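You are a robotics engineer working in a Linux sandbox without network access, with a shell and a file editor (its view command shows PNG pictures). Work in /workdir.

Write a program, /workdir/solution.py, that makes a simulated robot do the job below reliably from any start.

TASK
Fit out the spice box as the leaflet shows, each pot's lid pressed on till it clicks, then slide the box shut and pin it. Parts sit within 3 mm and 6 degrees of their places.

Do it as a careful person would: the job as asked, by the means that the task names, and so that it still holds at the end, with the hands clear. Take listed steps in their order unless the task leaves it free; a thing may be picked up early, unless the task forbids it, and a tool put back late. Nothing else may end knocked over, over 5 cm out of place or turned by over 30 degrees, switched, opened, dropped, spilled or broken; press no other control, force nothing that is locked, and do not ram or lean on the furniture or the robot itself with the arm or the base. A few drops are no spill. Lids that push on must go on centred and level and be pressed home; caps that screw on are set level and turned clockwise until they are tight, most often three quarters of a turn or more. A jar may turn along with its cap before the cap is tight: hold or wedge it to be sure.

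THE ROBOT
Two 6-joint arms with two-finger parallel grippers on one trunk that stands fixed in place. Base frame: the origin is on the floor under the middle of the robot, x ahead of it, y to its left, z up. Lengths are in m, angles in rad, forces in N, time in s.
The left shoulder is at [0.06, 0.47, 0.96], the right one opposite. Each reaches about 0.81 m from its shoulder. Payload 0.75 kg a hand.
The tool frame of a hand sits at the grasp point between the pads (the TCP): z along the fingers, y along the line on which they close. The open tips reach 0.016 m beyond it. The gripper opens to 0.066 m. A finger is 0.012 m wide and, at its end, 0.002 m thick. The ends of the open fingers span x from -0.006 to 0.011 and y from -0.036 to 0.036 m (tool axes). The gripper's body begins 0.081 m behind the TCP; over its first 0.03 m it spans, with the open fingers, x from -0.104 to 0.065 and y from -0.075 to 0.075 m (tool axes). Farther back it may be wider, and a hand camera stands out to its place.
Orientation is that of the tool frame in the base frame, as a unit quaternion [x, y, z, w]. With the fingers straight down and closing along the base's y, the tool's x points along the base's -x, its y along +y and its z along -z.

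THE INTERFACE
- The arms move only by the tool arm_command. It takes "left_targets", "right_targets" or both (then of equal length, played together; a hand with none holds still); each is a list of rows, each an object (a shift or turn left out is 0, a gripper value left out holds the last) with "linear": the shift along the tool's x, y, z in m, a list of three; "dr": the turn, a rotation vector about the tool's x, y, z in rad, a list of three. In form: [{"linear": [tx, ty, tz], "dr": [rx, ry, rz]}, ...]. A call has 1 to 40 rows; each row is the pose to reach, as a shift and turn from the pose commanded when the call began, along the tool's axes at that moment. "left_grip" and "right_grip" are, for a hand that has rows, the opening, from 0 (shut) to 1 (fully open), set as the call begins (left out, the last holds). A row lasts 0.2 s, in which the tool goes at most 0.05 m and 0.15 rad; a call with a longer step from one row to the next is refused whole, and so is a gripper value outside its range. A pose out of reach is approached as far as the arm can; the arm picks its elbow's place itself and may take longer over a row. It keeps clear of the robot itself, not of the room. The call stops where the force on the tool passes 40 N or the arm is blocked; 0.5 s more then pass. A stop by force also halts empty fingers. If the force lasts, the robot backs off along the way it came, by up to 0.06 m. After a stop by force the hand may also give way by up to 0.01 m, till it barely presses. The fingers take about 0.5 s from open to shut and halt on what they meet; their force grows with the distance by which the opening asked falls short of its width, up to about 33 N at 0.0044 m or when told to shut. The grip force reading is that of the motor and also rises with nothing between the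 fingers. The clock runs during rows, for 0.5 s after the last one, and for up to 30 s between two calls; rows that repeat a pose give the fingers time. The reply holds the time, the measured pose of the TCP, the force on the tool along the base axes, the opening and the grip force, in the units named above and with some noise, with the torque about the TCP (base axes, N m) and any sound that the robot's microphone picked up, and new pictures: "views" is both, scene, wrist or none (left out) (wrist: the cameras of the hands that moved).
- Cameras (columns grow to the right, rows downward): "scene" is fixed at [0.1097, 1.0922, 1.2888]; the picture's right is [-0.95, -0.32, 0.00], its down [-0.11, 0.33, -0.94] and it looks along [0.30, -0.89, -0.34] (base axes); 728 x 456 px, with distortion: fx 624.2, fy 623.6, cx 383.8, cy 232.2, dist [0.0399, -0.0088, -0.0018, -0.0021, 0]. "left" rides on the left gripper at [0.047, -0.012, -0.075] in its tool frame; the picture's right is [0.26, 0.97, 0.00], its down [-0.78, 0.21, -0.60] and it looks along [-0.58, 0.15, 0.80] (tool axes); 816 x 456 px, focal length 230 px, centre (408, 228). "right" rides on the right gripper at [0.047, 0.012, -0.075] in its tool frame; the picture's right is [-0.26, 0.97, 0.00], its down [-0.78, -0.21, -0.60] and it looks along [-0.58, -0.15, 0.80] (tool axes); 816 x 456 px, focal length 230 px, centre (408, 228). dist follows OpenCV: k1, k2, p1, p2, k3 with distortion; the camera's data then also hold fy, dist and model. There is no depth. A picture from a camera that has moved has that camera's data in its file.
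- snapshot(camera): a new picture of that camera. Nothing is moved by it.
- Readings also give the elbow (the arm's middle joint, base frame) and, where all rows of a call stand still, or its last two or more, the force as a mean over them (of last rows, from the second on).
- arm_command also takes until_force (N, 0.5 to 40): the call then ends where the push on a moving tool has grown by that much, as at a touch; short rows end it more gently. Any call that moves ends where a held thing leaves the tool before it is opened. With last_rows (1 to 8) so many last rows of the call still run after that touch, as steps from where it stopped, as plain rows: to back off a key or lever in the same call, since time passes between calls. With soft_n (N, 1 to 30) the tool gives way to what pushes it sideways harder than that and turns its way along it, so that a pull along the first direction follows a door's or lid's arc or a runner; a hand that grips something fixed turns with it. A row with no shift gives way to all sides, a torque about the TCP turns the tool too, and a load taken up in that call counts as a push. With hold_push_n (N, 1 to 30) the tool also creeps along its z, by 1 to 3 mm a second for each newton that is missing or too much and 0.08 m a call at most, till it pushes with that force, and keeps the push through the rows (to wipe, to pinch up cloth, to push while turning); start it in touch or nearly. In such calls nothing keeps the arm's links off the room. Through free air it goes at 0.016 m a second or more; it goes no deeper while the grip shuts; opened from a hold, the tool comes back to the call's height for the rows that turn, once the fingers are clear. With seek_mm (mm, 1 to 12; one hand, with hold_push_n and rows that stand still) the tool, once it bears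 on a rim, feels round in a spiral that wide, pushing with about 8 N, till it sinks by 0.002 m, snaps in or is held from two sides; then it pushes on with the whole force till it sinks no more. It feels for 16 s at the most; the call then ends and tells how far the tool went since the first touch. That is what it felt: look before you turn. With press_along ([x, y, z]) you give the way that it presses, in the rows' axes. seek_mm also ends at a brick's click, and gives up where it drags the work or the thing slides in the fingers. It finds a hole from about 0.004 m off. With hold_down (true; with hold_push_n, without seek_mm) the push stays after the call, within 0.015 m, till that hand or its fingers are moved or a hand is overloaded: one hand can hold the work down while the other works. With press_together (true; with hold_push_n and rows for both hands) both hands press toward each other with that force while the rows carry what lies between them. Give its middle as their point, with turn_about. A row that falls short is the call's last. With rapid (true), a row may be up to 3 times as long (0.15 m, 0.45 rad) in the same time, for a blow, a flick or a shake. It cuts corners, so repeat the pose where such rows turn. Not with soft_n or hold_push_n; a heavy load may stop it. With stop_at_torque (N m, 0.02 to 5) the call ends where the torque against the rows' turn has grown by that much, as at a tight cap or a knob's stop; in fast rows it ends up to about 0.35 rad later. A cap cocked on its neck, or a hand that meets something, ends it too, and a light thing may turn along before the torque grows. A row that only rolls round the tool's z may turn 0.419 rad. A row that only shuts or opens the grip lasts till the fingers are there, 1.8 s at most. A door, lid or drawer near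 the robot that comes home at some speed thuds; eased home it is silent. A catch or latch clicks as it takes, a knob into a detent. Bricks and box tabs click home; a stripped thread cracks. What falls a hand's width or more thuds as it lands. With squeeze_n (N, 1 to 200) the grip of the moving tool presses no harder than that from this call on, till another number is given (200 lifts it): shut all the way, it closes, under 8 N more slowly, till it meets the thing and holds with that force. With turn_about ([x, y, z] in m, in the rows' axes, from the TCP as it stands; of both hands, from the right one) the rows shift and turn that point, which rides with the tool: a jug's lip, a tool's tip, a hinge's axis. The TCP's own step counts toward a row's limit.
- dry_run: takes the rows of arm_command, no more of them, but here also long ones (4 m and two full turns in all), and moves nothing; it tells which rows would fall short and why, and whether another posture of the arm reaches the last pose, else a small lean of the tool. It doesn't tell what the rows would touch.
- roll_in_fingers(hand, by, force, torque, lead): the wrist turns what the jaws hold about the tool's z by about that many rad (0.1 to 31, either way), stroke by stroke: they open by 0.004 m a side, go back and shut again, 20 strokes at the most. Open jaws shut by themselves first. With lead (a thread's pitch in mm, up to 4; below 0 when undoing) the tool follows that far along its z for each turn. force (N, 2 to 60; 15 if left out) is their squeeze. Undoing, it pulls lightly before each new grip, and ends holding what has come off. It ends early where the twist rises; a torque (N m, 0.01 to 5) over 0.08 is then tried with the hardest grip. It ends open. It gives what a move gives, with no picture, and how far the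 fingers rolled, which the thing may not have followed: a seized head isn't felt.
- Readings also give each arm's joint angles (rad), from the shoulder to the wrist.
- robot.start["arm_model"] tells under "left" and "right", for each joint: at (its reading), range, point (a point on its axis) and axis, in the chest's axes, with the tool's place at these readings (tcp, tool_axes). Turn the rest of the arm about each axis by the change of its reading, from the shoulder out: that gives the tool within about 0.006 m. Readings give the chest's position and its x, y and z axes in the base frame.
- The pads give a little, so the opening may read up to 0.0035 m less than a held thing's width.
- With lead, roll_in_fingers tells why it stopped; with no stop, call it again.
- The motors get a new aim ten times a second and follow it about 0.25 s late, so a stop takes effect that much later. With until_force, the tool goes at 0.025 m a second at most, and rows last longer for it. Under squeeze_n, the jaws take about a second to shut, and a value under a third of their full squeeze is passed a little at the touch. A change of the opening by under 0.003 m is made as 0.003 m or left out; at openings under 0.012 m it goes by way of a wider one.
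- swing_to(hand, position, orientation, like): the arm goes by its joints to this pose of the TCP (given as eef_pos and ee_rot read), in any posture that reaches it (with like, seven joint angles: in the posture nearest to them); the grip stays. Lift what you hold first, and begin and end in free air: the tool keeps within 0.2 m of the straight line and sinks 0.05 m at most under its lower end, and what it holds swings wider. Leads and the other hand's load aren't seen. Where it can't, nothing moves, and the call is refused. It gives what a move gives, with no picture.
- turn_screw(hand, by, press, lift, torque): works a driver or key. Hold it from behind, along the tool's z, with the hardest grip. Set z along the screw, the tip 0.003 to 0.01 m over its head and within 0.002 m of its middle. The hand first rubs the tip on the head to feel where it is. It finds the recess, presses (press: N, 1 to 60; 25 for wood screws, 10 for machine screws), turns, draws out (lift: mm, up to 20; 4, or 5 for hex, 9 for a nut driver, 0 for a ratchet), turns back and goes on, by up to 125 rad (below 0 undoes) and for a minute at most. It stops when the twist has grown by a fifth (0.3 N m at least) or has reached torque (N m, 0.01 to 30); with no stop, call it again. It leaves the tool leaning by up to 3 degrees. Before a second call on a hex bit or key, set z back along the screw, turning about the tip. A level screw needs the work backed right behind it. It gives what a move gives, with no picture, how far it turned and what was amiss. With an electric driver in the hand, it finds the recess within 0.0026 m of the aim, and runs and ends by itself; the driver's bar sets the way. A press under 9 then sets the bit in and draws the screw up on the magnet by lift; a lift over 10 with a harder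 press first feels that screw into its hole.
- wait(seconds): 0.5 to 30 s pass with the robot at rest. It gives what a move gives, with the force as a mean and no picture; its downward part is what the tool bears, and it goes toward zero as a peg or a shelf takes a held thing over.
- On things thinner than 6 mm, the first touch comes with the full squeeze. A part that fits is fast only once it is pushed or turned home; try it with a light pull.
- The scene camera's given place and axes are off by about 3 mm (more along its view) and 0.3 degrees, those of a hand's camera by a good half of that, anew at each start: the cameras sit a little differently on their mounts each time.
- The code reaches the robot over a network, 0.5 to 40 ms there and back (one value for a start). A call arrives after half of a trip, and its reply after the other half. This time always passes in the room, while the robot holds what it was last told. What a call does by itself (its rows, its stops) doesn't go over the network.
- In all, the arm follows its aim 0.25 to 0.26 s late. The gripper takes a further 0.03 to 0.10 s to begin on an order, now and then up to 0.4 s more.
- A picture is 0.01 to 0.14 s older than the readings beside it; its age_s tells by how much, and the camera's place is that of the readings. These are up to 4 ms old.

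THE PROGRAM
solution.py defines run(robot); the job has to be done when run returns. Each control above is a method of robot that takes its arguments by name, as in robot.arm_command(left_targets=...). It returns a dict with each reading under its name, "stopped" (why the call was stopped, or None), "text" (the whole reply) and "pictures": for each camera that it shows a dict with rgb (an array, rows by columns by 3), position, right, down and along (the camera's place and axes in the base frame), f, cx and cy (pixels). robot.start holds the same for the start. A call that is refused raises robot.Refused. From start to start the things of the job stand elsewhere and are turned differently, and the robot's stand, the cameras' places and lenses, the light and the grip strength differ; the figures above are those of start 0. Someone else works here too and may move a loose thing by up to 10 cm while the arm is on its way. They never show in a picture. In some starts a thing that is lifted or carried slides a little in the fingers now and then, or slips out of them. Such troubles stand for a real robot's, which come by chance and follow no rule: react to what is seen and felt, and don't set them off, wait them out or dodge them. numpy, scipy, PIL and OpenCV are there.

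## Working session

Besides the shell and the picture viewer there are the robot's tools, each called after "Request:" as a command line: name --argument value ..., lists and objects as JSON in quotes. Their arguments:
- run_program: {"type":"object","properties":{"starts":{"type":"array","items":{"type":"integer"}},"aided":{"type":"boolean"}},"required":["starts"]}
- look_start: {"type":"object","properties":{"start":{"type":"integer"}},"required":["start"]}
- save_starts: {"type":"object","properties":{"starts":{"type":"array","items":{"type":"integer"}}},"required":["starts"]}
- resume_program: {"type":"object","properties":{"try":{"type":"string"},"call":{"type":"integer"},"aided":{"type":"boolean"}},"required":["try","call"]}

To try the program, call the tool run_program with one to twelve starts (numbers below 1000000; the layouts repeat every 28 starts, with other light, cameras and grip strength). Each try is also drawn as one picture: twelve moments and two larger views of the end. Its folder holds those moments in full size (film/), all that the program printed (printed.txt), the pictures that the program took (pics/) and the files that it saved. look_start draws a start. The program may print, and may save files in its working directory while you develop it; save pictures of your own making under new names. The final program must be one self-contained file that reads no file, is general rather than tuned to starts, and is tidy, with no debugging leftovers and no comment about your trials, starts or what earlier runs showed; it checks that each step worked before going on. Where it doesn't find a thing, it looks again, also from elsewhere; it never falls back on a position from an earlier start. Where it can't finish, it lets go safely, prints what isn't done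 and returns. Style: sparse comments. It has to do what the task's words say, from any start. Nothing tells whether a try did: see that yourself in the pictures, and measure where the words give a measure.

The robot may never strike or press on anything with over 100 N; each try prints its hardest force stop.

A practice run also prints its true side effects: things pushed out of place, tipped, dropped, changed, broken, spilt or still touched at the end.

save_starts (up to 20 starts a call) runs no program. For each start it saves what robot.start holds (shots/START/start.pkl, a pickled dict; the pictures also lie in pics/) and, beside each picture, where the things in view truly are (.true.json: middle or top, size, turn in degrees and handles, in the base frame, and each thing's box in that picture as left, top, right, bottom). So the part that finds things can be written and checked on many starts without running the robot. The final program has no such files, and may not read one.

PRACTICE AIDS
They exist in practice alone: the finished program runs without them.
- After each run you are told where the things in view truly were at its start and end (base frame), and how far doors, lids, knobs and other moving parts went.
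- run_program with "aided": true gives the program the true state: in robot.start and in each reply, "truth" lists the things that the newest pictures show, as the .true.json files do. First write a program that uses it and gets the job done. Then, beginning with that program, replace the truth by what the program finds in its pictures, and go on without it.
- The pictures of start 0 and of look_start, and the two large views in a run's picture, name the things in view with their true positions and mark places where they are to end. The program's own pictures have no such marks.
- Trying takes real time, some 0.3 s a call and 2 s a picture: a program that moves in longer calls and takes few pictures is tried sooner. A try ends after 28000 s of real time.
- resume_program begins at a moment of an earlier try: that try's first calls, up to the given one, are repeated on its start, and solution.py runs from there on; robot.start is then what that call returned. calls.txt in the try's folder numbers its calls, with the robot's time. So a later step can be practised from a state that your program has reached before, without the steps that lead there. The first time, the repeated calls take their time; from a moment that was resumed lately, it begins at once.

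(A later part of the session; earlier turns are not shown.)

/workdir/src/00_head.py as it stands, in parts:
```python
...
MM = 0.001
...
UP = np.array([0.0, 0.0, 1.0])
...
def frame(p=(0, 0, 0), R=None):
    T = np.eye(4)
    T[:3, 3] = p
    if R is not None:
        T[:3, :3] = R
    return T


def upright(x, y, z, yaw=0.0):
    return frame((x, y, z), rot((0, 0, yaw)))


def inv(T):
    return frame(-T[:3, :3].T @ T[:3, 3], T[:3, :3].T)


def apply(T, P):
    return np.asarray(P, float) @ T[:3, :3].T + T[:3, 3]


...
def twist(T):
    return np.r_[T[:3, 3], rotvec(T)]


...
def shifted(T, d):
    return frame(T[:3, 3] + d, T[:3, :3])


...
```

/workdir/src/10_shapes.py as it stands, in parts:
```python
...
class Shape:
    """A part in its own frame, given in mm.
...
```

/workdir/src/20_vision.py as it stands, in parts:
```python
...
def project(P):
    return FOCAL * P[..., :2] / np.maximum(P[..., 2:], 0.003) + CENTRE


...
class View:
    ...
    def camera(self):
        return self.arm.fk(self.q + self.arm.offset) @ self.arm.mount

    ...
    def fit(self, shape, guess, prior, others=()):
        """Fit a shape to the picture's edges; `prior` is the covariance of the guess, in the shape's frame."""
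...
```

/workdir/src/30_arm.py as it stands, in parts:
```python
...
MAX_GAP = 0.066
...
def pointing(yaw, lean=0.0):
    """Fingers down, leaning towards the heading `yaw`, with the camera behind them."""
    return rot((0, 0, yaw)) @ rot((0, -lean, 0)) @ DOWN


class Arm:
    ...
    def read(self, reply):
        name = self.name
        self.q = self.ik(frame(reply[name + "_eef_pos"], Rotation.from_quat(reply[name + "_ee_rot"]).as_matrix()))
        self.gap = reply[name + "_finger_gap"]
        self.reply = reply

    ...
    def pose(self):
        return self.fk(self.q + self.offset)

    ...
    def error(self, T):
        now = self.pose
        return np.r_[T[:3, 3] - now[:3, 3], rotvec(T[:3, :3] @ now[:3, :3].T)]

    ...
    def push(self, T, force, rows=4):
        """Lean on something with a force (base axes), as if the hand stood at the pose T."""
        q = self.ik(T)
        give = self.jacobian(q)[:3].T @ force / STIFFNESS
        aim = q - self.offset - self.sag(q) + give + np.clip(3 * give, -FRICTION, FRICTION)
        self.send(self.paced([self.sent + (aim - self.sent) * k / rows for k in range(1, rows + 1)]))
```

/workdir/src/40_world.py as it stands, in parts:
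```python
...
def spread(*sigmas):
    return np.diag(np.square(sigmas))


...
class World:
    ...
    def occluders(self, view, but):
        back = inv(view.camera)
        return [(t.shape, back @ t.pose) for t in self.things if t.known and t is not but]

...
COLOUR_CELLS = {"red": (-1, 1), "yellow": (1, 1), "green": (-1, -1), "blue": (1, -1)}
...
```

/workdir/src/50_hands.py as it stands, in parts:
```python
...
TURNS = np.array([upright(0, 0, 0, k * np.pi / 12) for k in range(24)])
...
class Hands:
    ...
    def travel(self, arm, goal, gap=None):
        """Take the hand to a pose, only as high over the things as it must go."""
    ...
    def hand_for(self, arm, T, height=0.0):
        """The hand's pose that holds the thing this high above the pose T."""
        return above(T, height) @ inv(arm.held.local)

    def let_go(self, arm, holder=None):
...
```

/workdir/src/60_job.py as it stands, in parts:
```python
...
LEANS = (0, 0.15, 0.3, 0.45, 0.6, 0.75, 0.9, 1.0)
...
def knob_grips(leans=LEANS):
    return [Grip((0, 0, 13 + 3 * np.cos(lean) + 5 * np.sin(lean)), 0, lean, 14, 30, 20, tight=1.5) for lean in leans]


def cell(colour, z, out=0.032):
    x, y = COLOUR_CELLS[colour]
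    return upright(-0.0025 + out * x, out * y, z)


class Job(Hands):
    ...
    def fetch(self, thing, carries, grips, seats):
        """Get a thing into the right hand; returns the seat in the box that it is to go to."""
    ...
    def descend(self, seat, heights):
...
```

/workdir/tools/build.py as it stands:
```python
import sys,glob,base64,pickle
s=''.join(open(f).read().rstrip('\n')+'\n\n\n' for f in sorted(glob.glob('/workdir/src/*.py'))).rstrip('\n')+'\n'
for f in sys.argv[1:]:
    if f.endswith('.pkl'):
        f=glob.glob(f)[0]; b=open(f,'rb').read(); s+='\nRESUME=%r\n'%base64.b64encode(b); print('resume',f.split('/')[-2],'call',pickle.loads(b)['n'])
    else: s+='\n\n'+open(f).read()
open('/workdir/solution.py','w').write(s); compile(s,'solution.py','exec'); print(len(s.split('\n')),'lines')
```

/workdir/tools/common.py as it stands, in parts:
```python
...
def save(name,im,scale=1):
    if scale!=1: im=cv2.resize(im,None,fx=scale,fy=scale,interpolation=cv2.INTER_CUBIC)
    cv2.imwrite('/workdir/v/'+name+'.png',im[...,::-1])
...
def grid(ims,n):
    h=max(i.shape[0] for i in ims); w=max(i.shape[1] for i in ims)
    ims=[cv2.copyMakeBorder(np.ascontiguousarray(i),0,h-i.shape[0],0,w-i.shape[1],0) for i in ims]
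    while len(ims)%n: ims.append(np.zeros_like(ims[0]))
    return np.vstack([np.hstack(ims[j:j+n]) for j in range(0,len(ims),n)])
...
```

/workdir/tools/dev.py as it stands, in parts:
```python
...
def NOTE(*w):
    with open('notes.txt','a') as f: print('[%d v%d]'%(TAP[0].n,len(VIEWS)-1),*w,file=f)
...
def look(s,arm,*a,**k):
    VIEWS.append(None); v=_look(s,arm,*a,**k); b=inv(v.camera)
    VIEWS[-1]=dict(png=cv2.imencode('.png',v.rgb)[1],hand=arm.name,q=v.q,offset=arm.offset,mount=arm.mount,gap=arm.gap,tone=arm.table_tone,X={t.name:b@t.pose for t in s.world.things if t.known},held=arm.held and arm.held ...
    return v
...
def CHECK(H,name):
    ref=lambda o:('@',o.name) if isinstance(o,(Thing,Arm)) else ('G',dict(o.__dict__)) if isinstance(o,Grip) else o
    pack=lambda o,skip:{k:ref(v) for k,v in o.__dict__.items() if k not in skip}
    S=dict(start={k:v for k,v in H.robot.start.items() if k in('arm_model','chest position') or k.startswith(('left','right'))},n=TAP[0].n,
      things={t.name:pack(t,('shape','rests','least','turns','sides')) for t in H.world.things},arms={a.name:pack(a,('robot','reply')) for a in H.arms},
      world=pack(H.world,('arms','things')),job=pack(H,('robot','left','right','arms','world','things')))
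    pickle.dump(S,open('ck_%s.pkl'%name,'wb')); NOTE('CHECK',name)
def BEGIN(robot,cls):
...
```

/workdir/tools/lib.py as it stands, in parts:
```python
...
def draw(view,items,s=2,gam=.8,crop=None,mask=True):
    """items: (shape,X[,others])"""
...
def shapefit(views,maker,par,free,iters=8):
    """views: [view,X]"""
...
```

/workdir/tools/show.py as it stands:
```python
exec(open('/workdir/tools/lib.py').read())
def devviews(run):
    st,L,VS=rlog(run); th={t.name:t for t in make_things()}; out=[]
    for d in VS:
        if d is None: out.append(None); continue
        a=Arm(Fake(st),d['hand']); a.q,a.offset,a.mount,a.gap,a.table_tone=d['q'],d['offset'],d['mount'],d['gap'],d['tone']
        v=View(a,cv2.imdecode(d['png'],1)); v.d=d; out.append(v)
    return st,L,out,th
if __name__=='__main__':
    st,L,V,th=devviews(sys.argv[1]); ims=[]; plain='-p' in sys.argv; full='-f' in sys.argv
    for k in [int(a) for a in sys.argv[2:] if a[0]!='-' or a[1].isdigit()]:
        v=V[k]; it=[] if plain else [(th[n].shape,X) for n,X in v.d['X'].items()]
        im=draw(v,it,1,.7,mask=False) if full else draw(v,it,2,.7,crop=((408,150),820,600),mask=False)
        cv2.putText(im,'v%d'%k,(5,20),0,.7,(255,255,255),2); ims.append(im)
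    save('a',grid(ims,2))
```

```bash
cd /workdir && export OMP_NUM_THREADS=1 OPENBLAS_NUM_THREADS=1 && sed 's/\[.*pot lid.*\] \[/[/' runs/012_start30/notes.txt | cut -c1-130 | head -75; python3 tools/show.py 012_start30 2 5 6 -3 -2 -1 -f
```

```text
[110 v-1] plan red pot 1.5546640245761856 0.0
[112 v0] take red pot ['red pot', 'green pot'] [ 0.1 -0.2  0.   0.   0.   0. ]
[118 v1] take red pot ['red pot', 'green pot'] [ 0.1 -0.3  0.   0.   0.   0. ]
[123 v1] err [-0.7 -1.  -1.  -3.7  7.   6.1]
[124 v1] gap 0.0037 [-0.3 -0.1 -1.4 -0.9  3.6  7.8]
[126 v2] feel red pot q 0.79 0.79 seen 0.65 [ -0.1  -0.6   0.1 -16.4 -11.    1.6]
[128 v3] feel red pot q 0.83 0.83 seen 0.65 [ -0.   -0.8   1.8 -18.7   3.1   0.1]
[128 v3] rel [ 0.2 -1.5 77.1  2.4 12.4 -3.8] True
[130 v4] feel red pot q 0.77 0.77 seen 0.66 [  0.1  -0.7   0.9 -12.7  -0.6  -0.8]
[130 v4] rel [-0.7 -0.6 45.6 -2.8  1.   0.1] True
[136 v5] feel red pot q 0.72 0.73 seen 0.65 [  0.4  -0.6   0.4  -1.9 -19.2  -0.8]
[136 v5] rel [  0.6  -0.7   9.7 -14.3 -19.    0.9] True
[138 v6] feel red pot q 0.67 0.61 seen 0.65 [  0.7  -0.6   0.6  -2.5 -54.    0. ]
[138 v6] rel [  1.2   0.9   1.1   0.5 -33.8   0.8]
[141 v7] CHECK red
[141 v7] plan yellow pot inf None
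[141 v7] bring yellow pot left 1.8471046369518749 0.45 [  390.    -80.    740.      0.      0.  -1047.2]
[ 0.2 -0.3  0.   0.   0.   0. ]
[ 0.1 -0.3  0.   0.   0.   0. ]
[152 v9] err [ -0.4  -0.9  -0.2 -11.1   7.4  -6.7]
[153 v9] gap 0.0474 [ -0.7  -0.9  -0.8 -13.    9.4  -7.1]
[155 v10] feel yellow pot q 0.72 0.73 seen 0.75 [-0.2  0.2  0.8 -3.4  2.7  1.9]
[157 v11] feel yellow pot q 0.58 0.71 seen 0.78 [  3.8  -0.    5.4 -18.2 -51.6   9.1]
[161 v11] plan yellow pot 1.1544974632552967 0.0
[165 v12] take yellow pot ['yellow pot', 'green pot'] [0.2 0.2 0.  0.  0.  0. ]
[167 v13] take yellow pot ['yellow pot', 'green pot'] [0.1 0.1 0.  0.  0.  0. ]
[168 v13] err [-0.  -0.3 -0.8 -1.6  3.5 -1.4]
[169 v13] gap 0.0022 [ 0.1 -0.2 -0.5 -1.6  3.6 -1.4]
[171 v14] feel yellow pot q 0.81 0.81 seen 0.52 [-0.6  0.3 -0.2  0.8  5.2 -3.1]
[173 v15] feel yellow pot q 0.67 0.68 seen 0.52 [-0.5  0.5 -0.5  3.8  3.6 -2.6]
[173 v15] rel [ 0.9 -1.2 81.8 -3.6 -3.7 -0.6] True
[176 v16] feel yellow pot q 0.73 0.74 seen 0.52 [  0.3   0.   -1.4  -9.8 -16.    0.6]
[176 v16] rel [ -0.5   0.5  44.6  17.1 -19.5  -4.7] True
[182 v17] feel yellow pot q 0.64 0.60 seen 0.53 [  0.2   0.3  -0.   18.8 -20.8  -0.5]
[182 v17] rel [  1.2  -0.7   7.  -29.3  -6.6  -2.7] False
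[184 v18] feel yellow pot q 0.58 0.58 seen 0.52 [  0.   -0.1  -0.3 -10.3  -6.3  -0.3]
[184 v18] rel [ 0.   1.6 -0.5 22.8 16.2  2.3]
[187 v19] CHECK yellow
[187 v19] plan green pot inf None
[187 v19] bring green pot right 2.0576169521927206 0.6 [390. -80. 740.   0.   0.   0.]
[0.1 0.2 0.  0.  0.  0. ]
[0.2 0.2 0.  0.  0.  0. ]
[193 v21] err [-0.1  0.5  0.5  8.1 -2.9  1.5]
[194 v21] gap 0.0478 [-0.4 -0.3 -0.2  2.5  1.   1.2]
[196 v22] feel green pot q 0.76 0.76 seen 0.77 [-0.4 -0.1 -0.1  7.1 10.2 -4.7]
[198 v23] feel green pot q 0.80 0.80 seen 0.76 [-0.2 -0.1 -0.   7.2 12.6 -4.7]
[202 v23] plan green pot 1.0242818283884236 0.0
[204 v24] take green pot ['green pot', 'blue pot', 'pin'] [-1.2  0.5  0.   0.   0.   0. ]
[210 v25] take green pot ['green pot', 'blue pot', 'pin'] [-1.2  0.5  0.   0.   0.   0. ]
[215 v25] err [ 0.1 -0.5  0.  -2.4  0.8 -1.8]
[216 v25] gap 0.0036 [ 0.2 -0.1 -0.4 -0.4  0.4  0.1]
[218 v26] feel green pot q 0.74 0.72 seen 0.65 [  0.1  -0.5   0.6 -13.6 -17.8   0.7]
[220 v27] feel green pot q 0.76 0.77 seen 0.64 [ 0.2 -0.5 -0.5 -6.5 -2.8 -0.7]
[220 v27] rel [-1.8 -1.8 79.9 -8.2 19.4  0.7] True
[222 v28] feel green pot q 0.76 0.75 seen 0.63 [ 0.4 -0.4 -1.6  6.4 -5.5 -2. ]
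[222 v28] rel [ -0.7  -0.2  45.4 -12.9   4.   -0.6] True
[224 v29] feel green pot q 0.80 0.80 seen 0.63 [ 0.4 -0.5 -1.4  3.6 -2.8 -1.9]
[224 v29] rel [-1.1 -0.5  8.5  2.8  5.   3.8] True
[226 v30] feel green pot q 0.75 0.76 seen 0.63 [  0.4  -0.7  -1.4 -16.1   2.3  -2.3]
[226 v30] rel [-0.5 -0.5  1.  21.4  4.2  1.8]
[229 v31] CHECK green
[229 v31] plan blue pot 2.434351731543789 0.15
[231 v32] take blue pot ['blue pot', 'pin'] [-0.1 -0.1  0.   0.   0.   0. ]
[237 v33] take blue pot ['blue pot'] [-0.1 -0.1  0.   0.   0.   0. ]
[240 v33] err [-0.4  0.5  0.7  5.5 -0.8  5.5]
[241 v33] gap 0.0024 [-0.5 -0.7 -2.2  4.  -1.  -5.1]
[243 v34] feel blue pot q 0.79 0.60 seen 0.62 [ -0.   -0.4   0.5  12.4 -10.6  -0.5]
[245 v35] feel blue pot q 0.85 0.85 seen 0.63 [  0.1  -0.4   0.2  18.4 -18.1  -1.8]
[245 v35] rel [-2.2  1.3 78.2 -0.3 -1.8 -0.7] True
[249 v36] feel blue pot q 0.82 0.82 seen 0.62 [  0.2  -0.3  -0.2  20.9 -20.6  -3. ]
[249 v36] rel [ 0.2  0.  42.7 -0.3 -2.1  3.1] True
[254 v37] feel blue pot q 0.79 0.79 seen 0.62 [  0.3  -0.4  -0.4  16.5 -23.1  -3. ]
[254 v37] rel [ 0.7  0.3  7.5  5.8 -6.8  5.2] False
[256 v38] feel blue pot q 0.73 0.73 seen 0.63 [  0.3  -0.7  -0.1 -13.8 -33.6   2.5]
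[256 v38] rel [  0.4  -0.3   1.1  26.7 -12.3  -1.1]
```

View /workdir/v/a.png

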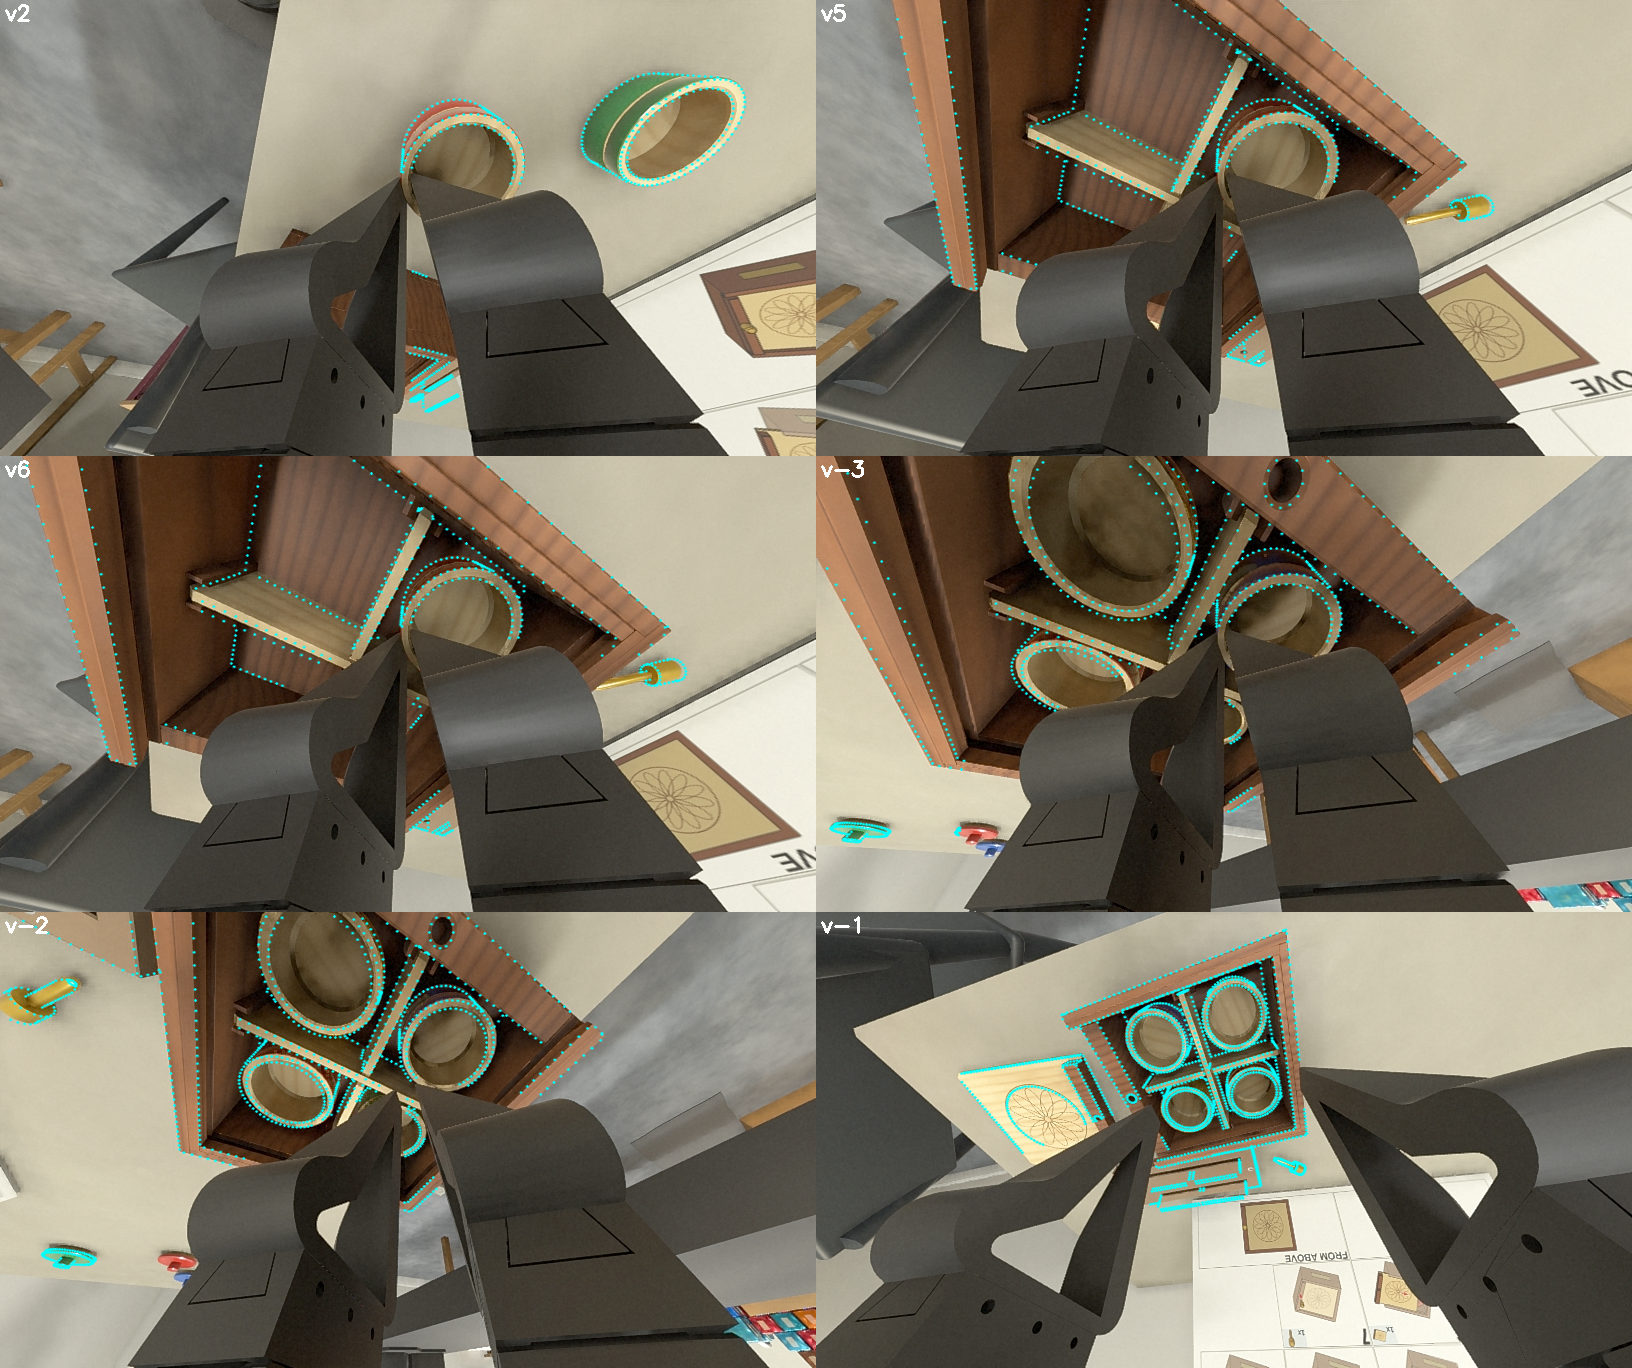

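```bash
cd /workdir && cat > exp.py <<'E'
def refit(H,view,t,seat):
    box=H.things['box']; X=inv(view.camera)@box.pose@seat
    m=view.fit(t.shape,X,spread(2.5*MM,2.5*MM,.3*MM,.005,.005,.001),H.world.occluders(view,t))
    L=inv(box.pose)@view.camera@m.X; NOTE('refit',t.name,'q %.2f seen %.2f'%(m.quality,m.seen),twist(inv(seat)@L)*1000)
    if m.quality>.55 and m.seen>.4: t.local=shifted(seat,(L-seat)[:3,3]*(1,1,0))
@tapped
def run(robot):
    H=BEGIN(robot,Job); T=H.things; w=H.world; R=H.right; rack=T['rack']; box=T['box']
    H.travel(R,frame((.44,-.24,.87),pointing(0))); v=H.look(R,gap=MAX_GAP)
    for c in COLOUR_CELLS: refit(H,v,T[c+' pot'],cell(c,.0063,.0335))
    for c in ('red','green'):
        lid=T[c+' pot lid']; pot=T[c+' pot']
        seat=H.fetch(lid,knob_grips(),knob_grips(LEANS[:2]),upright(*pot.local[:2,3],.0313)@TURNS)
        H.descend(seat,(.055,.03,.01,.002))
        CHECK(H,c+'over')
        G=H.hand_for(R,box.pose@seat)
        for f in (4,8,12,16,20,24,28):
            R.push(G,-f*UP); NOTE('push',f,R.error(G)*1000,R.reply['right_force'],R.heard)
            if f in(8,20): H.look(R); NOTE('rel',twist(inv(box.pose@seat)@lid.pose)*1000)
        H.look(R); NOTE('rel',twist(inv(box.pose@seat)@lid.pose)*1000)
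        R.push(G,0*UP); NOTE('push',0,R.error(G)*1000,R.reply['right_force'])
        H.let_go(R,box); H.look(R); CHECK(H,c)
    H.travel(R,frame((.44,-.22,.9),pointing(0))); H.look(R,gap=MAX_GAP)
E
python3 tools/build.py tools/dev.py exp.py 'runs/012_start30/ck_blue.pkl'; tail -2 runs/012_start30/calls.txt
```

```text
resume 012_start30 call 259
1320 lines
260 462.4 s arm_command
261 465.1 s arm_command
```

Request:
resume_program --try "012_start30" --call 259 --aided true

```text
start 30: the program ran to its end; ended at 697 s after 140 calls; force stops 0; side effects: none; picture: runs/013_start30/film.png
truly, at the start (base frame, m): spice box middle [0.458, -0.243, 0.774], turned -88.0 degrees; slotted divider middle [0.585, -0.3, 0.765], turned -90.0 degrees; slotted divider middle [0.625, -0.3, 0.765], turned -90.0 degrees; red spice pot middle [0.447, -0.059, 0.756], turned 107.0 degrees; yellow spice pot middle [0.481, 0.109, 0.756], turned -74.0 degrees; green spice pot middle [0.537, 0.002, 0.756], turned 176.0 degrees; blue spice pot middle [0.4, 0.053, 0.756], turned 136.0 degrees; sliding lid middle [0.481, -0.443, 0.749], turned 84.0 degrees; locking pin middle [0.619, -0.178, 0.747], turned 140.0 degrees; red pot lid middle [0.57, 0.222, 0.751], turned 155.0 degrees; yellow pot lid middle [0.429, 0.264, 0.751], turned -41.0 degrees; green pot lid middle [0.699, 0.26, 0.751], turned -56.0 degrees; blue pot lid middle [0.553, 0.309, 0.751], turned 88.0 degrees
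truly, at the end (base frame, m): spice box middle [0.46, -0.243, 0.774], turned -88.0 degrees; slotted divider middle [0.459, -0.24, 0.765], turned -88.0 degrees; slotted divider middle [0.46, -0.241, 0.765], turned 2.0 degrees; red spice pot middle [0.489, -0.208, 0.762], turned 107.0 degrees; yellow spice pot middle [0.493, -0.274, 0.762], turned 160.0 degrees; blue spice pot middle [0.427, -0.276, 0.762], turned -118.0 degrees; sliding lid middle [0.481, -0.443, 0.749], turned 84.0 degrees; locking pin middle [0.619, -0.178, 0.747], turned 140.0 degrees; red pot lid middle [0.489, -0.208, 0.783], turned 63.0 degrees; yellow pot lid middle [0.429, 0.264, 0.751], turned -41.0 degrees; green pot lid middle [0.425, -0.208, 0.783], turned -146.0 degrees; blue pot lid middle [0.553, 0.309, 0.751], turned 88.0 degrees; leaflet middle [0.778, -0.13, 0.873], turned -96.0 degrees
```

```bash
cd /workdir && export OMP_NUM_THREADS=1 OPENBLAS_NUM_THREADS=1 && sed -E "s/\['[^]]*\] //" runs/013_start30/notes.txt | cut -c1-150; python3 tools/show.py 013_start30 2 6 7 9 10 14 
```

```text
[261 v0] refit red pot q 0.81 seen 0.75 [ 0.7 -2.   0.2  2.   0.5 -0. ]
[261 v0] refit yellow pot q 0.76 seen 0.90 [ 0.3 -0.7  0.2  2.8 -1.2 -0. ]
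[261 v0] refit green pot q 0.72 seen 1.00 [ 0.6  0.3  0.3  3.8  2.8 -0. ]
[261 v0] refit blue pot q 0.77 seen 1.00 [ 0.7 -0.2  0.3  1.2 -4.1  0. ]
[261 v0] plan red pot lid inf None
[261 v0] bring red pot lid left 2.2628581771512 0.45 [  390.    -80.    740.      0.      0.  -1047.2]
[264 v1] take red pot lid [  -9.   -66.2    0.     0.     0.  1046.7]
[264 v1] plan red pot lid inf None
[264 v1] bring red pot lid left 2.1300155177541904 0.45 [  390.    -80.    740.      0.      0.  -1047.2]
[266 v2] take red pot lid [0.3 0.2 0.  0.  0.  0. ]
[272 v3] take red pot lid [0.5 0.3 0.  0.  0.  0. ]
[273 v3] err [ 0.5  0.6  0.2 -3.9 -5.  -2.2]
[274 v3] gap 0.0124 [-1.2  1.8 -0.2  4.6  3.7  2.1]
[276 v4] feel red pot lid q 0.74 0.74 seen 0.64 [  0.5   0.1   0.2  -3.5 -10.7   1.5]
[278 v5] feel red pot lid q 0.73 0.73 seen 0.64 [ 0.5  0.   0.3 -7.2 -9.1  3.3]
[282 v5] plan red pot lid 0.5589420343173154 0.15
[286 v6] take red pot lid [-1.2  1.2  0.   0.   0.   0. ]
[288 v7] take red pot lid [-0.9  1.2  0.   0.   0.   0. ]
[289 v7] err [-0.3  0.   0.3 -2.9  1.1  4.3]
[290 v7] gap 0.0125 [-0.6 -0.1  0.2 -2.8  1.2  2.4]
[292 v8] feel red pot lid q 0.70 0.70 seen 0.62 [-0.8 -0.1  0.3 -0.5  4.3  0. ]
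[294 v9] feel red pot lid q 0.79 0.79 seen 0.61 [-0.6 -0.1 -0.6 -2.4  8.9  0.4]
[294 v9] rel [-2.   0.4 52.7  2.8  9.8 -1.8] False
[300 v10] feel red pot lid q 0.80 0.65 seen 0.61 [-0.4  0.1 -0.9  4.4  2.1 -0.7]
[300 v10] rel [-2.2 -0.2 27.5 -7.   4.2 -2.1] False
[306 v11] feel red pot lid q 0.66 0.67 seen 0.61 [  1.3   0.3  -0.1   8.  -56.8  -1.2]
[306 v11] rel [ -1.2  -0.6   8.4  -6.7 -52.7   1.5] False
[308 v12] feel red pot lid q 0.66 0.65 seen 0.62 [  1.   -0.   -0.3  -1.  -38.1   0.1]
[308 v12] rel [ 2.  -0.3  2.6  5.5 18.1 -0.1]
[308 v12] CHECK redover
[309 v12]    >> None ['heard: snap']
[309 v12] push 4 [-2.3 -1.2 -0.2  3.3 -5.7 -0. ] [6.0, 4.0, 9.4] 0
[310 v12] push 8 [-1.9 -0.9 -0.1  0.4  1.7  0.5] [2.8, 2.0, 12.5] 0
[311 v13] feel red pot lid q 0.71 0.73 seen 0.61 [  0.1  -0.1  -1.2  -6.9 -30.6   1. ]
[311 v13] rel [ 2.5 -0.8  1.   4.5  6.6 -0.6]
[312 v13] push 12 [-1.4 -0.2  0.2  2.5  2.8 -5.6] [5.3, 4.1, 13.7] 0
[313 v13] push 16 [-1.   0.3  0.4  4.4  3.5 -5.5] [7.9, 4.4, 19.3] 0
[314 v13] push 20 [-0.2  0.6  0.4  5.8 -0.2 -3.8] [3.5, 3.1, 21.1] 0
[315 v14] feel red pot lid q 0.73 0.69 seen 0.61 [  0.1   0.   -1.4  -3.7 -39.3   0.6]
[315 v14] rel [ 0.1 -0.6  0.8 -1.1  3.2  3.7]
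[316 v14] push 24 [ 0.3  1.1  0.6 12.3  0.2 -7.3] [2.5, 1.5, 24.9] 0
[317 v14] push 28 [ 0.3  1.3  0.9 13.  -1.6 -7.4] [4.0, 2.8, 29.1] 0
[318 v15] feel red pot lid q 0.72 0.71 seen 0.61 [  0.   -0.   -1.5  -5.4 -37.5   0.8]
[318 v15] rel [-0.8 -0.8  0.4 -3.3 11.3  7.2]
[319 v15] push 0 [ 0.4  1.   0.1 10.  -5.  -5.9] [-5.8, -3.8, 2.3]
[322 v16] CHECK red
[322 v16] plan green pot lid inf None
[322 v16] bring green pot lid left 3.04888483039629 0.6 [  390.   -100.    740.      0.      0.  -1047.2]
[325 v17] take green pot lid [0.1 0.  0.  0.  0.  0. ]
[327 v18] take green pot lid [-0.  0.  0.  0.  0.  0.]
[332 v18] err [ 0.1 -0.2 -0.2 -7.  -4.7  2. ]
[333 v18] gap 0.0124 [ 0.2  0.6 -0.6 -7.3 -2.7  3.8]
[335 v19] feel green pot lid q 0.70 0.71 seen 0.63 [  0.5  -0.2  -1.8 -10.  -54.8   6.6]
[337 v20] feel green pot lid q 0.74 0.75 seen 0.63 [  0.4  -0.1  -1.7  -7.7 -57.2   5.1]
[341 v20] plan green pot lid 0.6018134674489415 0.0
[345 v21] take green pot lid [-1.4  1.   0.   0.   0.   0. ]
[349 v22] take green pot lid [] [-1.4  1.   0.   0.   0.   0. ]
[349 v22] plan green pot lid 0.5944024010006926 0.0
[351 v23] take green pot lid [0.2 0.  0.  0.  0.  0. ]
[356 v24] take green pot lid [] [0.2 0.  0.  0.  0.  0. ]
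[356 v24] plan green pot lid 0.5984104307518715 0.0
[358 v25] take green pot lid [0.1 0.  0.  0.  0.  0. ]
[362 v26] take green pot lid [0.5 0.1 0.  0.  0.  0. ]
[365 v26] err [-0.1 -0.3  0.   1.  -2.5 -1.1]
[366 v26] gap 0.0125 [ 0.3 -0.4  0.   1.  -2.4 -3.7]
[368 v27] feel green pot lid q 0.75 0.75 seen 0.62 [-1.  -0.2  0.2 -4.   9.2 -0.1]
[370 v28] feel green pot lid q 0.70 0.70 seen 0.62 [-0.9 -0.  -0.7 -0.6 21.5  0. ]
[370 v28] rel [-0.1  0.2 53.9 -6.7 16.1 10.8] True
[376 v29] feel green pot lid q 0.74 0.75 seen 0.62 [-0.8 -0.2 -0.5 -8.8 23.5 -0. ]
[376 v29] rel [-0.3 -0.1 26.9  5.8  6.8  7.9] True
[381 v30] feel green pot lid q 0.65 0.65 seen 0.62 [-0.7 -0.  -1.   1.2 11.7 -0. ]
[381 v30] rel [-0.2  0.2  7.9 -9.7 -6.8 -0.3] True
[383 v31] feel green pot lid q 0.51 0.53 seen 0.62 [-0.7 -0.2 -1.  -9.4 15.5 -0. ]
[383 v31] rel [-2.   0.   0.8 -4.9  8.4  3.4]
[383 v31] CHECK greenover
[384 v31] push 4 [ 1.  -0.3 -0.5 -0.8 -4.1 -3.3] [0.4, 0.7, 11.2] 0
[385 v31]    >> None ['heard: snap']
[385 v31] push 8 [ 0.8 -0.4  0.4  1.3 -2.2 -3.2] [3.6, 2.1, 14.2] 0
[386 v32] feel green pot lid q 0.48 0.51 seen 0.61 [  0.8   0.6  -0.9  16.  -26.3   0.2]
[386 v32] rel [-0.8  0.5 -0.6 -1.2  2.5  3.7]
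[387 v32] push 12 [ 0.7 -0.4  0.6 -0.7 -2.4 -1.8] [-2.2, -2.4, 16.4] 0
[388 v32] push 16 [ 1.  -0.3  0.6  1.2 -4.5  0.2] [-1.9, -0.2, 18.3] 0
[389 v32] push 20 [ 1.1 -0.2  0.8  1.3 -4.5  0.2] [-2.6, -2.4, 22.7] 0
[390 v33] feel green pot lid q 0.51 0.51 seen 0.61 [  0.7   0.4  -0.5  13.9 -34.    0.1]
[390 v33] rel [-1.4  0.2 -0.7 -1.2  6.4 -0.1]
[391 v33] push 24 [ 1.2 -0.   0.9  1.5 -4.4 -0.1] [1.5, 0.4, 27.5] 0
[392 v33] push 28 [ 1.2  0.   1.   1.4 -6.3 -0.1] [0.4, 0.7, 29.3] 0
[393 v34] feel green pot lid q 0.52 0.52 seen 0.62 [-0.8 -0.1 -1.1 -6.6 24.2 -0. ]
[393 v34] rel [-1.5  0.1 -0.9 -1.1  6.4 -0.1]
[394 v34] push 0 [ 1.5 -0.3  0.1  1.2 -8.3 -0.3] [-7.6, -4.7, 0.6]
[397 v35] CHECK green
[399 v36] real 221 s
```

View /workdir/v/a.png

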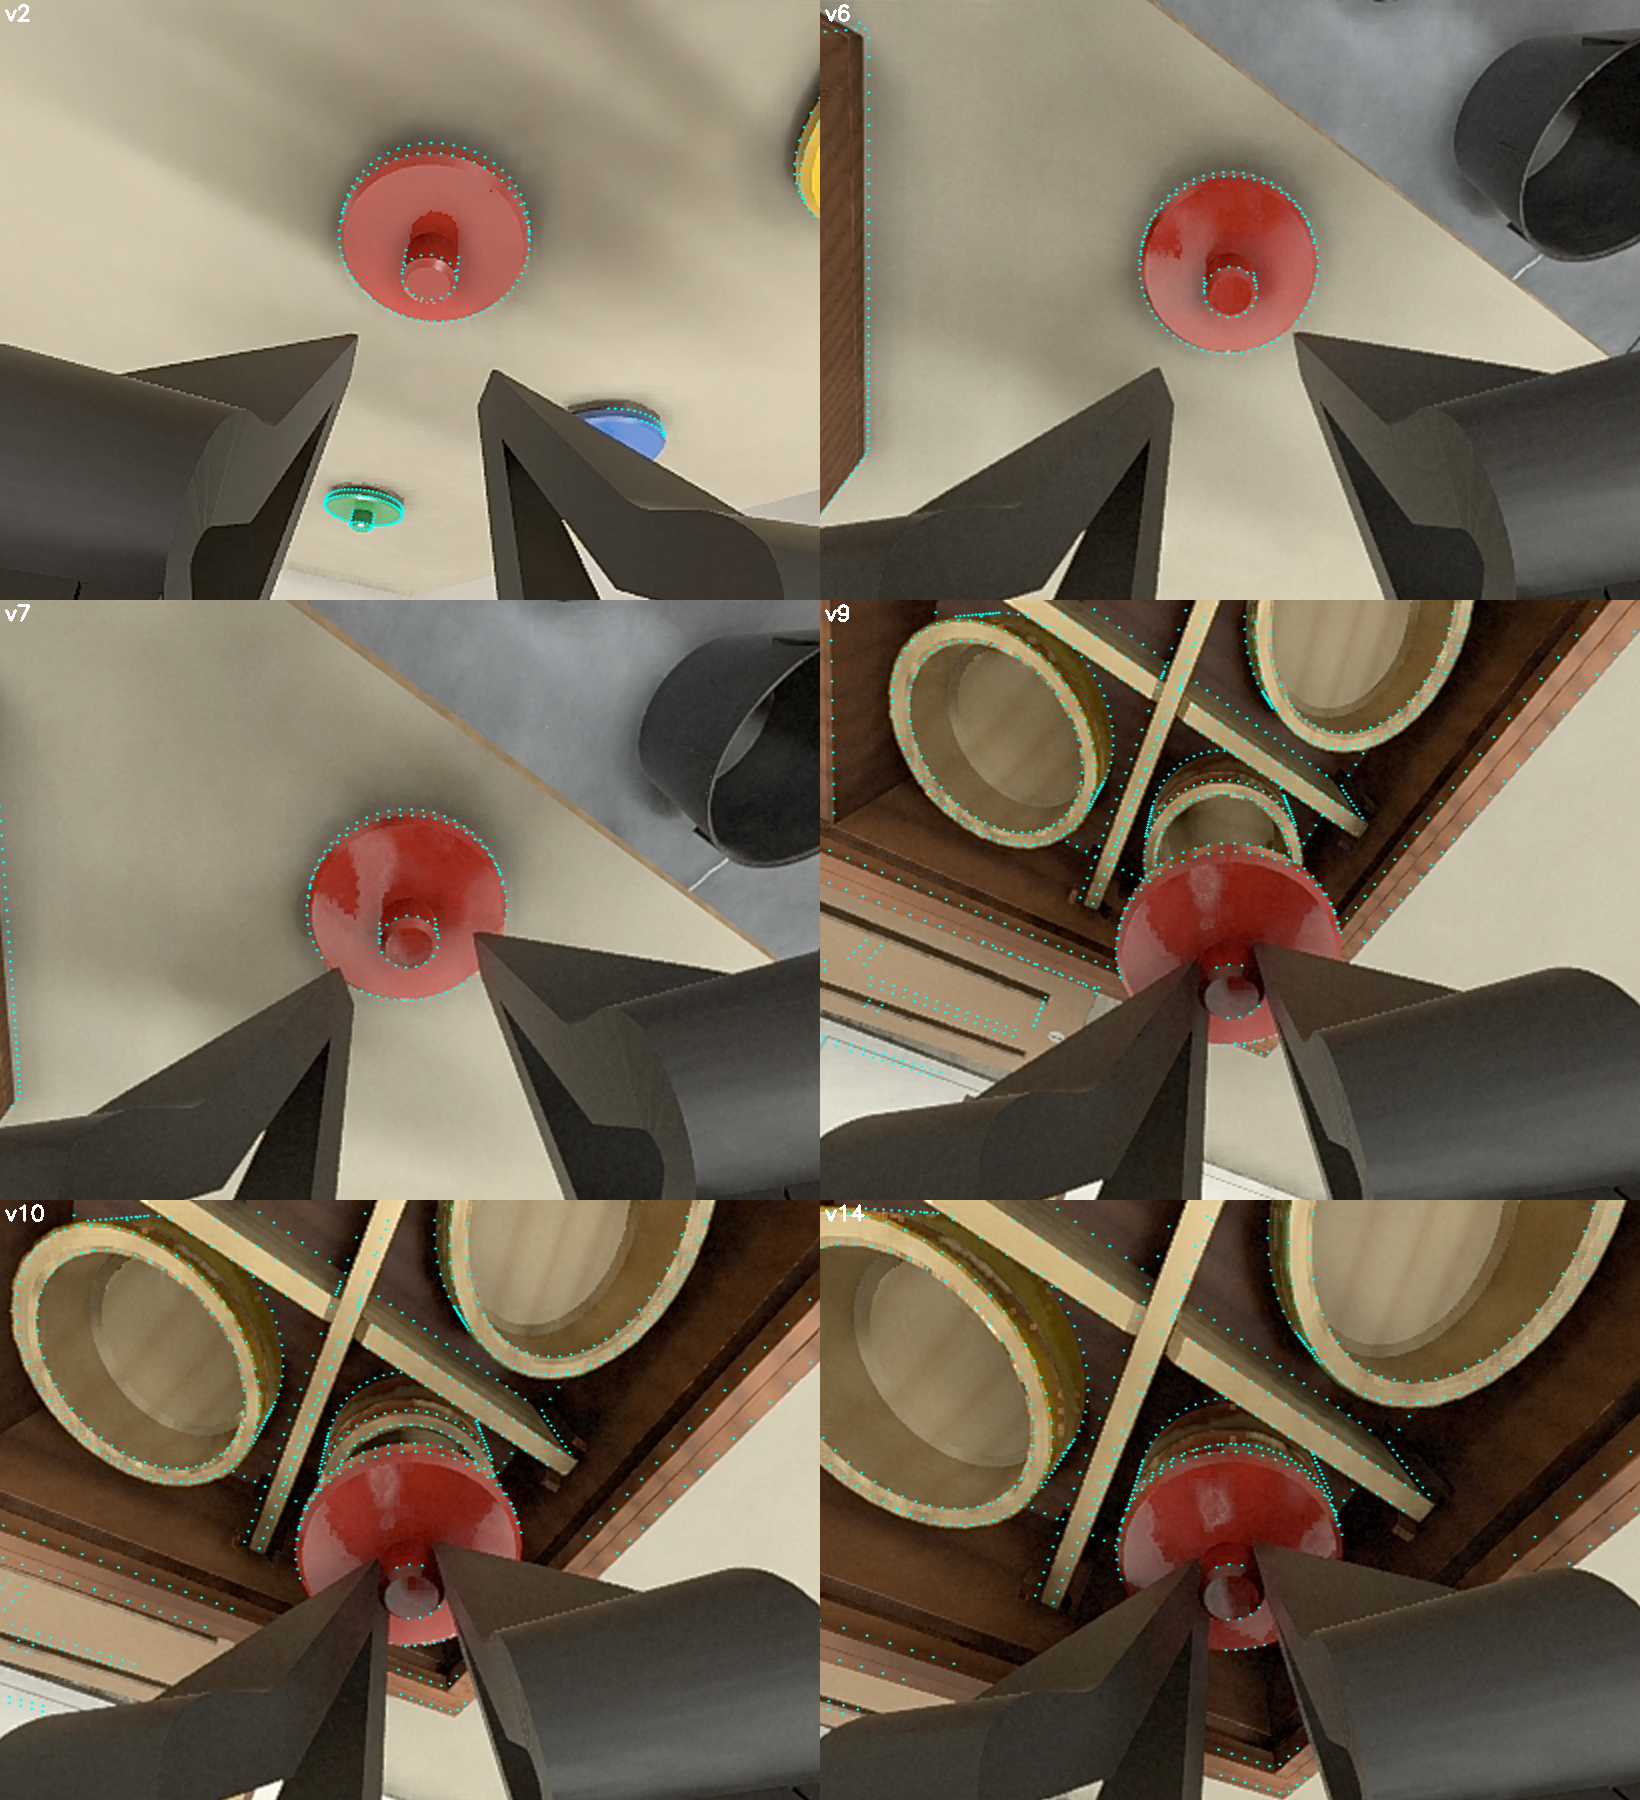

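```bash
cd /workdir && export OMP_NUM_THREADS=1 OPENBLAS_NUM_THREADS=1 && cat > /tmp/lid.py <<'E'
exec(open('/workdir/tools/show.py').read().split("if __name__")[0])
st,L,V,th=devviews('013_start30')
ims=[]
for k,n in [(2,'red'),(3,'red'),(6,'red'),(7,'red'),(17,'green'),(18,'green'),(21,'green'),(22,'green'),(19,'green'),(27,'green'),(30,'green'),(32,'green')]:
    v=V[k]; X=v.d['X'][n+' pot lid']; c=project(apply(X,(0,0,.012))); x,y=np.int32(c)
    im=v.rgb[max(y-70,0):y+70,x-70:x+70]; ims.append(cv2.resize(((im/255.)**.7*255).astype('u1'),None,fx=3,fy=3,interpolation=cv2.INTER_CUBIC))
save('a',grid(ims,4))
E
python3 /tmp/lid.py
```

```text
(no output)
```

View /workdir/v/a.png

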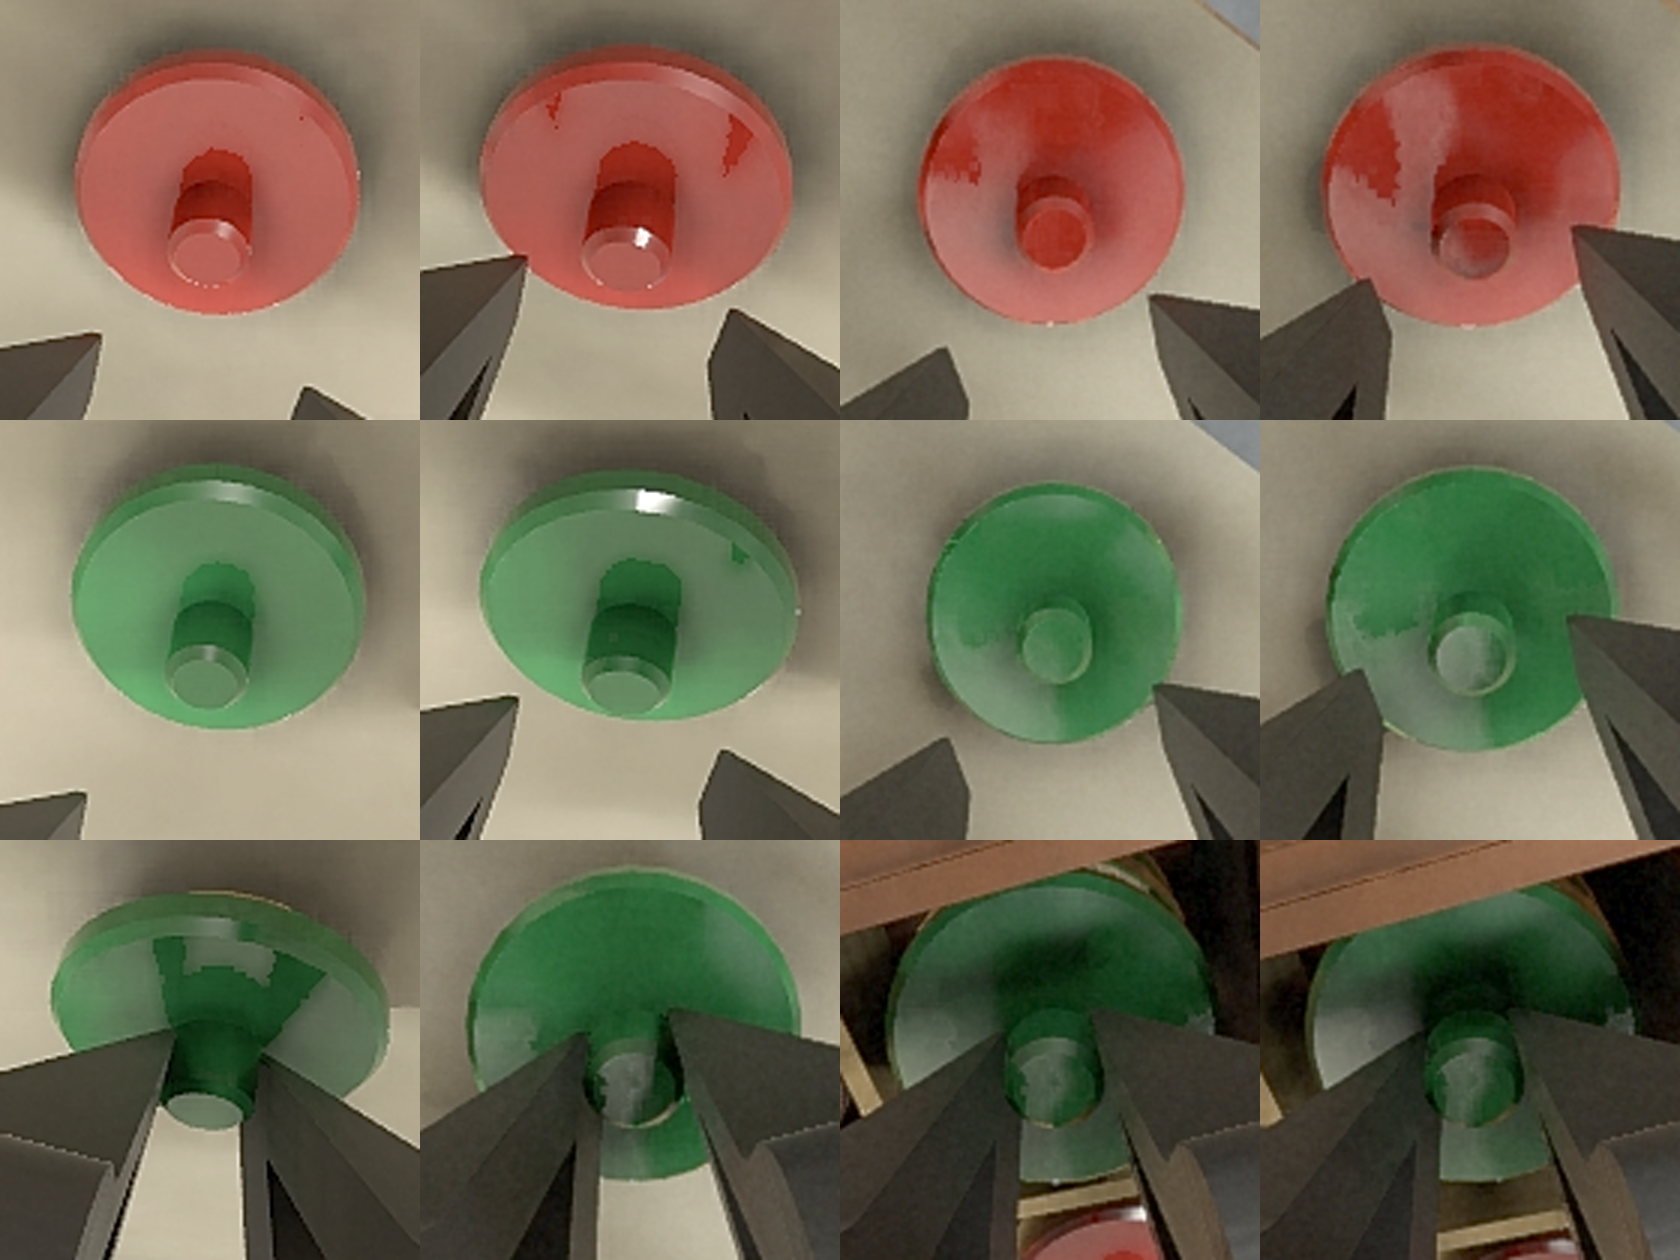

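```bash
cd /workdir && export OMP_NUM_THREADS=1 OPENBLAS_NUM_THREADS=1 && cat > /tmp/lid.py <<'E'
exec(open('/workdir/tools/show.py').read().split("if __name__")[0])
st,L,V,th=devviews('013_start30')
def mk(outer=25,under=6,sh=8.8,bev=23.8,over=10,knob=7,ks=20.8,kt=5.8,top=22):
    return Shape(rings=[(outer,under),(outer,sh),(bev,over),(knob,over),(knob,ks),(kt,top)],drums=[(outer,under,outer,sh),(bev,sh,bev,over),(knob,over,knob,ks),(kt,ks,kt,top)],step=1.5)
views=[]
for k,n in [(2,'red'),(3,'red'),(6,'red'),(7,'red'),(17,'green'),(18,'green'),(21,'green'),(22,'green')]:
    v=V[k]; X=v.d['X'][n+' pot lid']; m=v.fit(mk(),X,spread(.002,.002,.002,.01,.01,.001)); views.append([v,m.X]); print(k,m.quality,twist(inv(X)@m.X)*1000)
par=dict(outer=25,under=6,sh=8.8,bev=23.8,over=10,knob=7,ks=20.8,kt=5.8,top=22)
par=shapefit(views,mk,par,['under','sh','bev','over','knob','ks','kt'])
ims=[draw(v,[(mk(**par),X)],4,.7,crop=(project(apply(X,(0,0,.012))),480,480),mask=False) for v,X in views[1::2]]
for (v,X),k in zip(views,[2,3,6,7,17,18,21,22]): print(twist(inv(v.d['X']['red pot lid' if k<10 else 'green pot lid'])@X)*1000)
st,L,V,th=devviews('012_start30')
for k,n in [(1,'red'),(9,'yellow'),(21,'green'),(33,'blue'),(2,'red'),(10,'yellow'),(22,'green'),(35,'blue')]:
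    v=V[k]; X=v.d['X'][n+' pot']; ims.append(draw(v,[],3,.7,crop=(project(apply(X,(0,0,.02))),480,480),mask=False))
save('a',grid(ims,4))
E
python3 /tmp/lid.py
```

```text
2 0.6822901900808996 [ 0.25  0.09  1.79 -0.95  0.58 -0.  ]
3 0.6324614434428345 [ 0.14  0.01  1.84 -2.74 -6.39 -0.  ]
6 0.6717640501107589 [  0.74   0.01   0.57   0.93 -14.41   0.  ]
7 0.6467899925454581 [ 0.51 -0.1   1.32 -4.31 -8.28 -0.  ]
17 0.6368612508465591 [ 0.41  0.06  1.67 -1.04 -7.48 -0.  ]
18 0.6276551075547372 [  0.53   0.08   1.74   3.11 -10.88  -0.  ]
21 0.6906646332895705 [ 0.35 -0.03  0.46 -1.61 -6.5  -0.  ]
22 0.7217206024407757 [ 0.32 -0.65  0.5  -8.58 -6.84 -0.  ]
{'outer': 25.0, 'under': 5.86, 'sh': 9.31, 'bev': 23.61, 'over': 10.99, 'knob': 6.98, 'ks': 20.41, 'kt': 5.46, 'top': 22.0} [0.81 0.81 0.74 0.76 0.83 0.79 0.71 0.76]
[ 0.21  0.06  1.29  0.35  7.1  -0.02]
[ 0.11 -0.03  1.35 -5.18  1.14 -0.03]
[  0.66   0.03   0.21  -0.07 -21.3   -0.03]
[ 0.29 -0.09  1.05 -3.22 -7.09  0.04]
[ 0.22  0.02  1.26  0.23 -1.87 -0.  ]
[-0.35  0.01  1.62  0.95  4.24  0.  ]
[ 0.24  0.11  0.44  7.08 -7.43 -0.01]
[  0.05  -0.66   0.48 -15.62  -3.81  -0.03]
```

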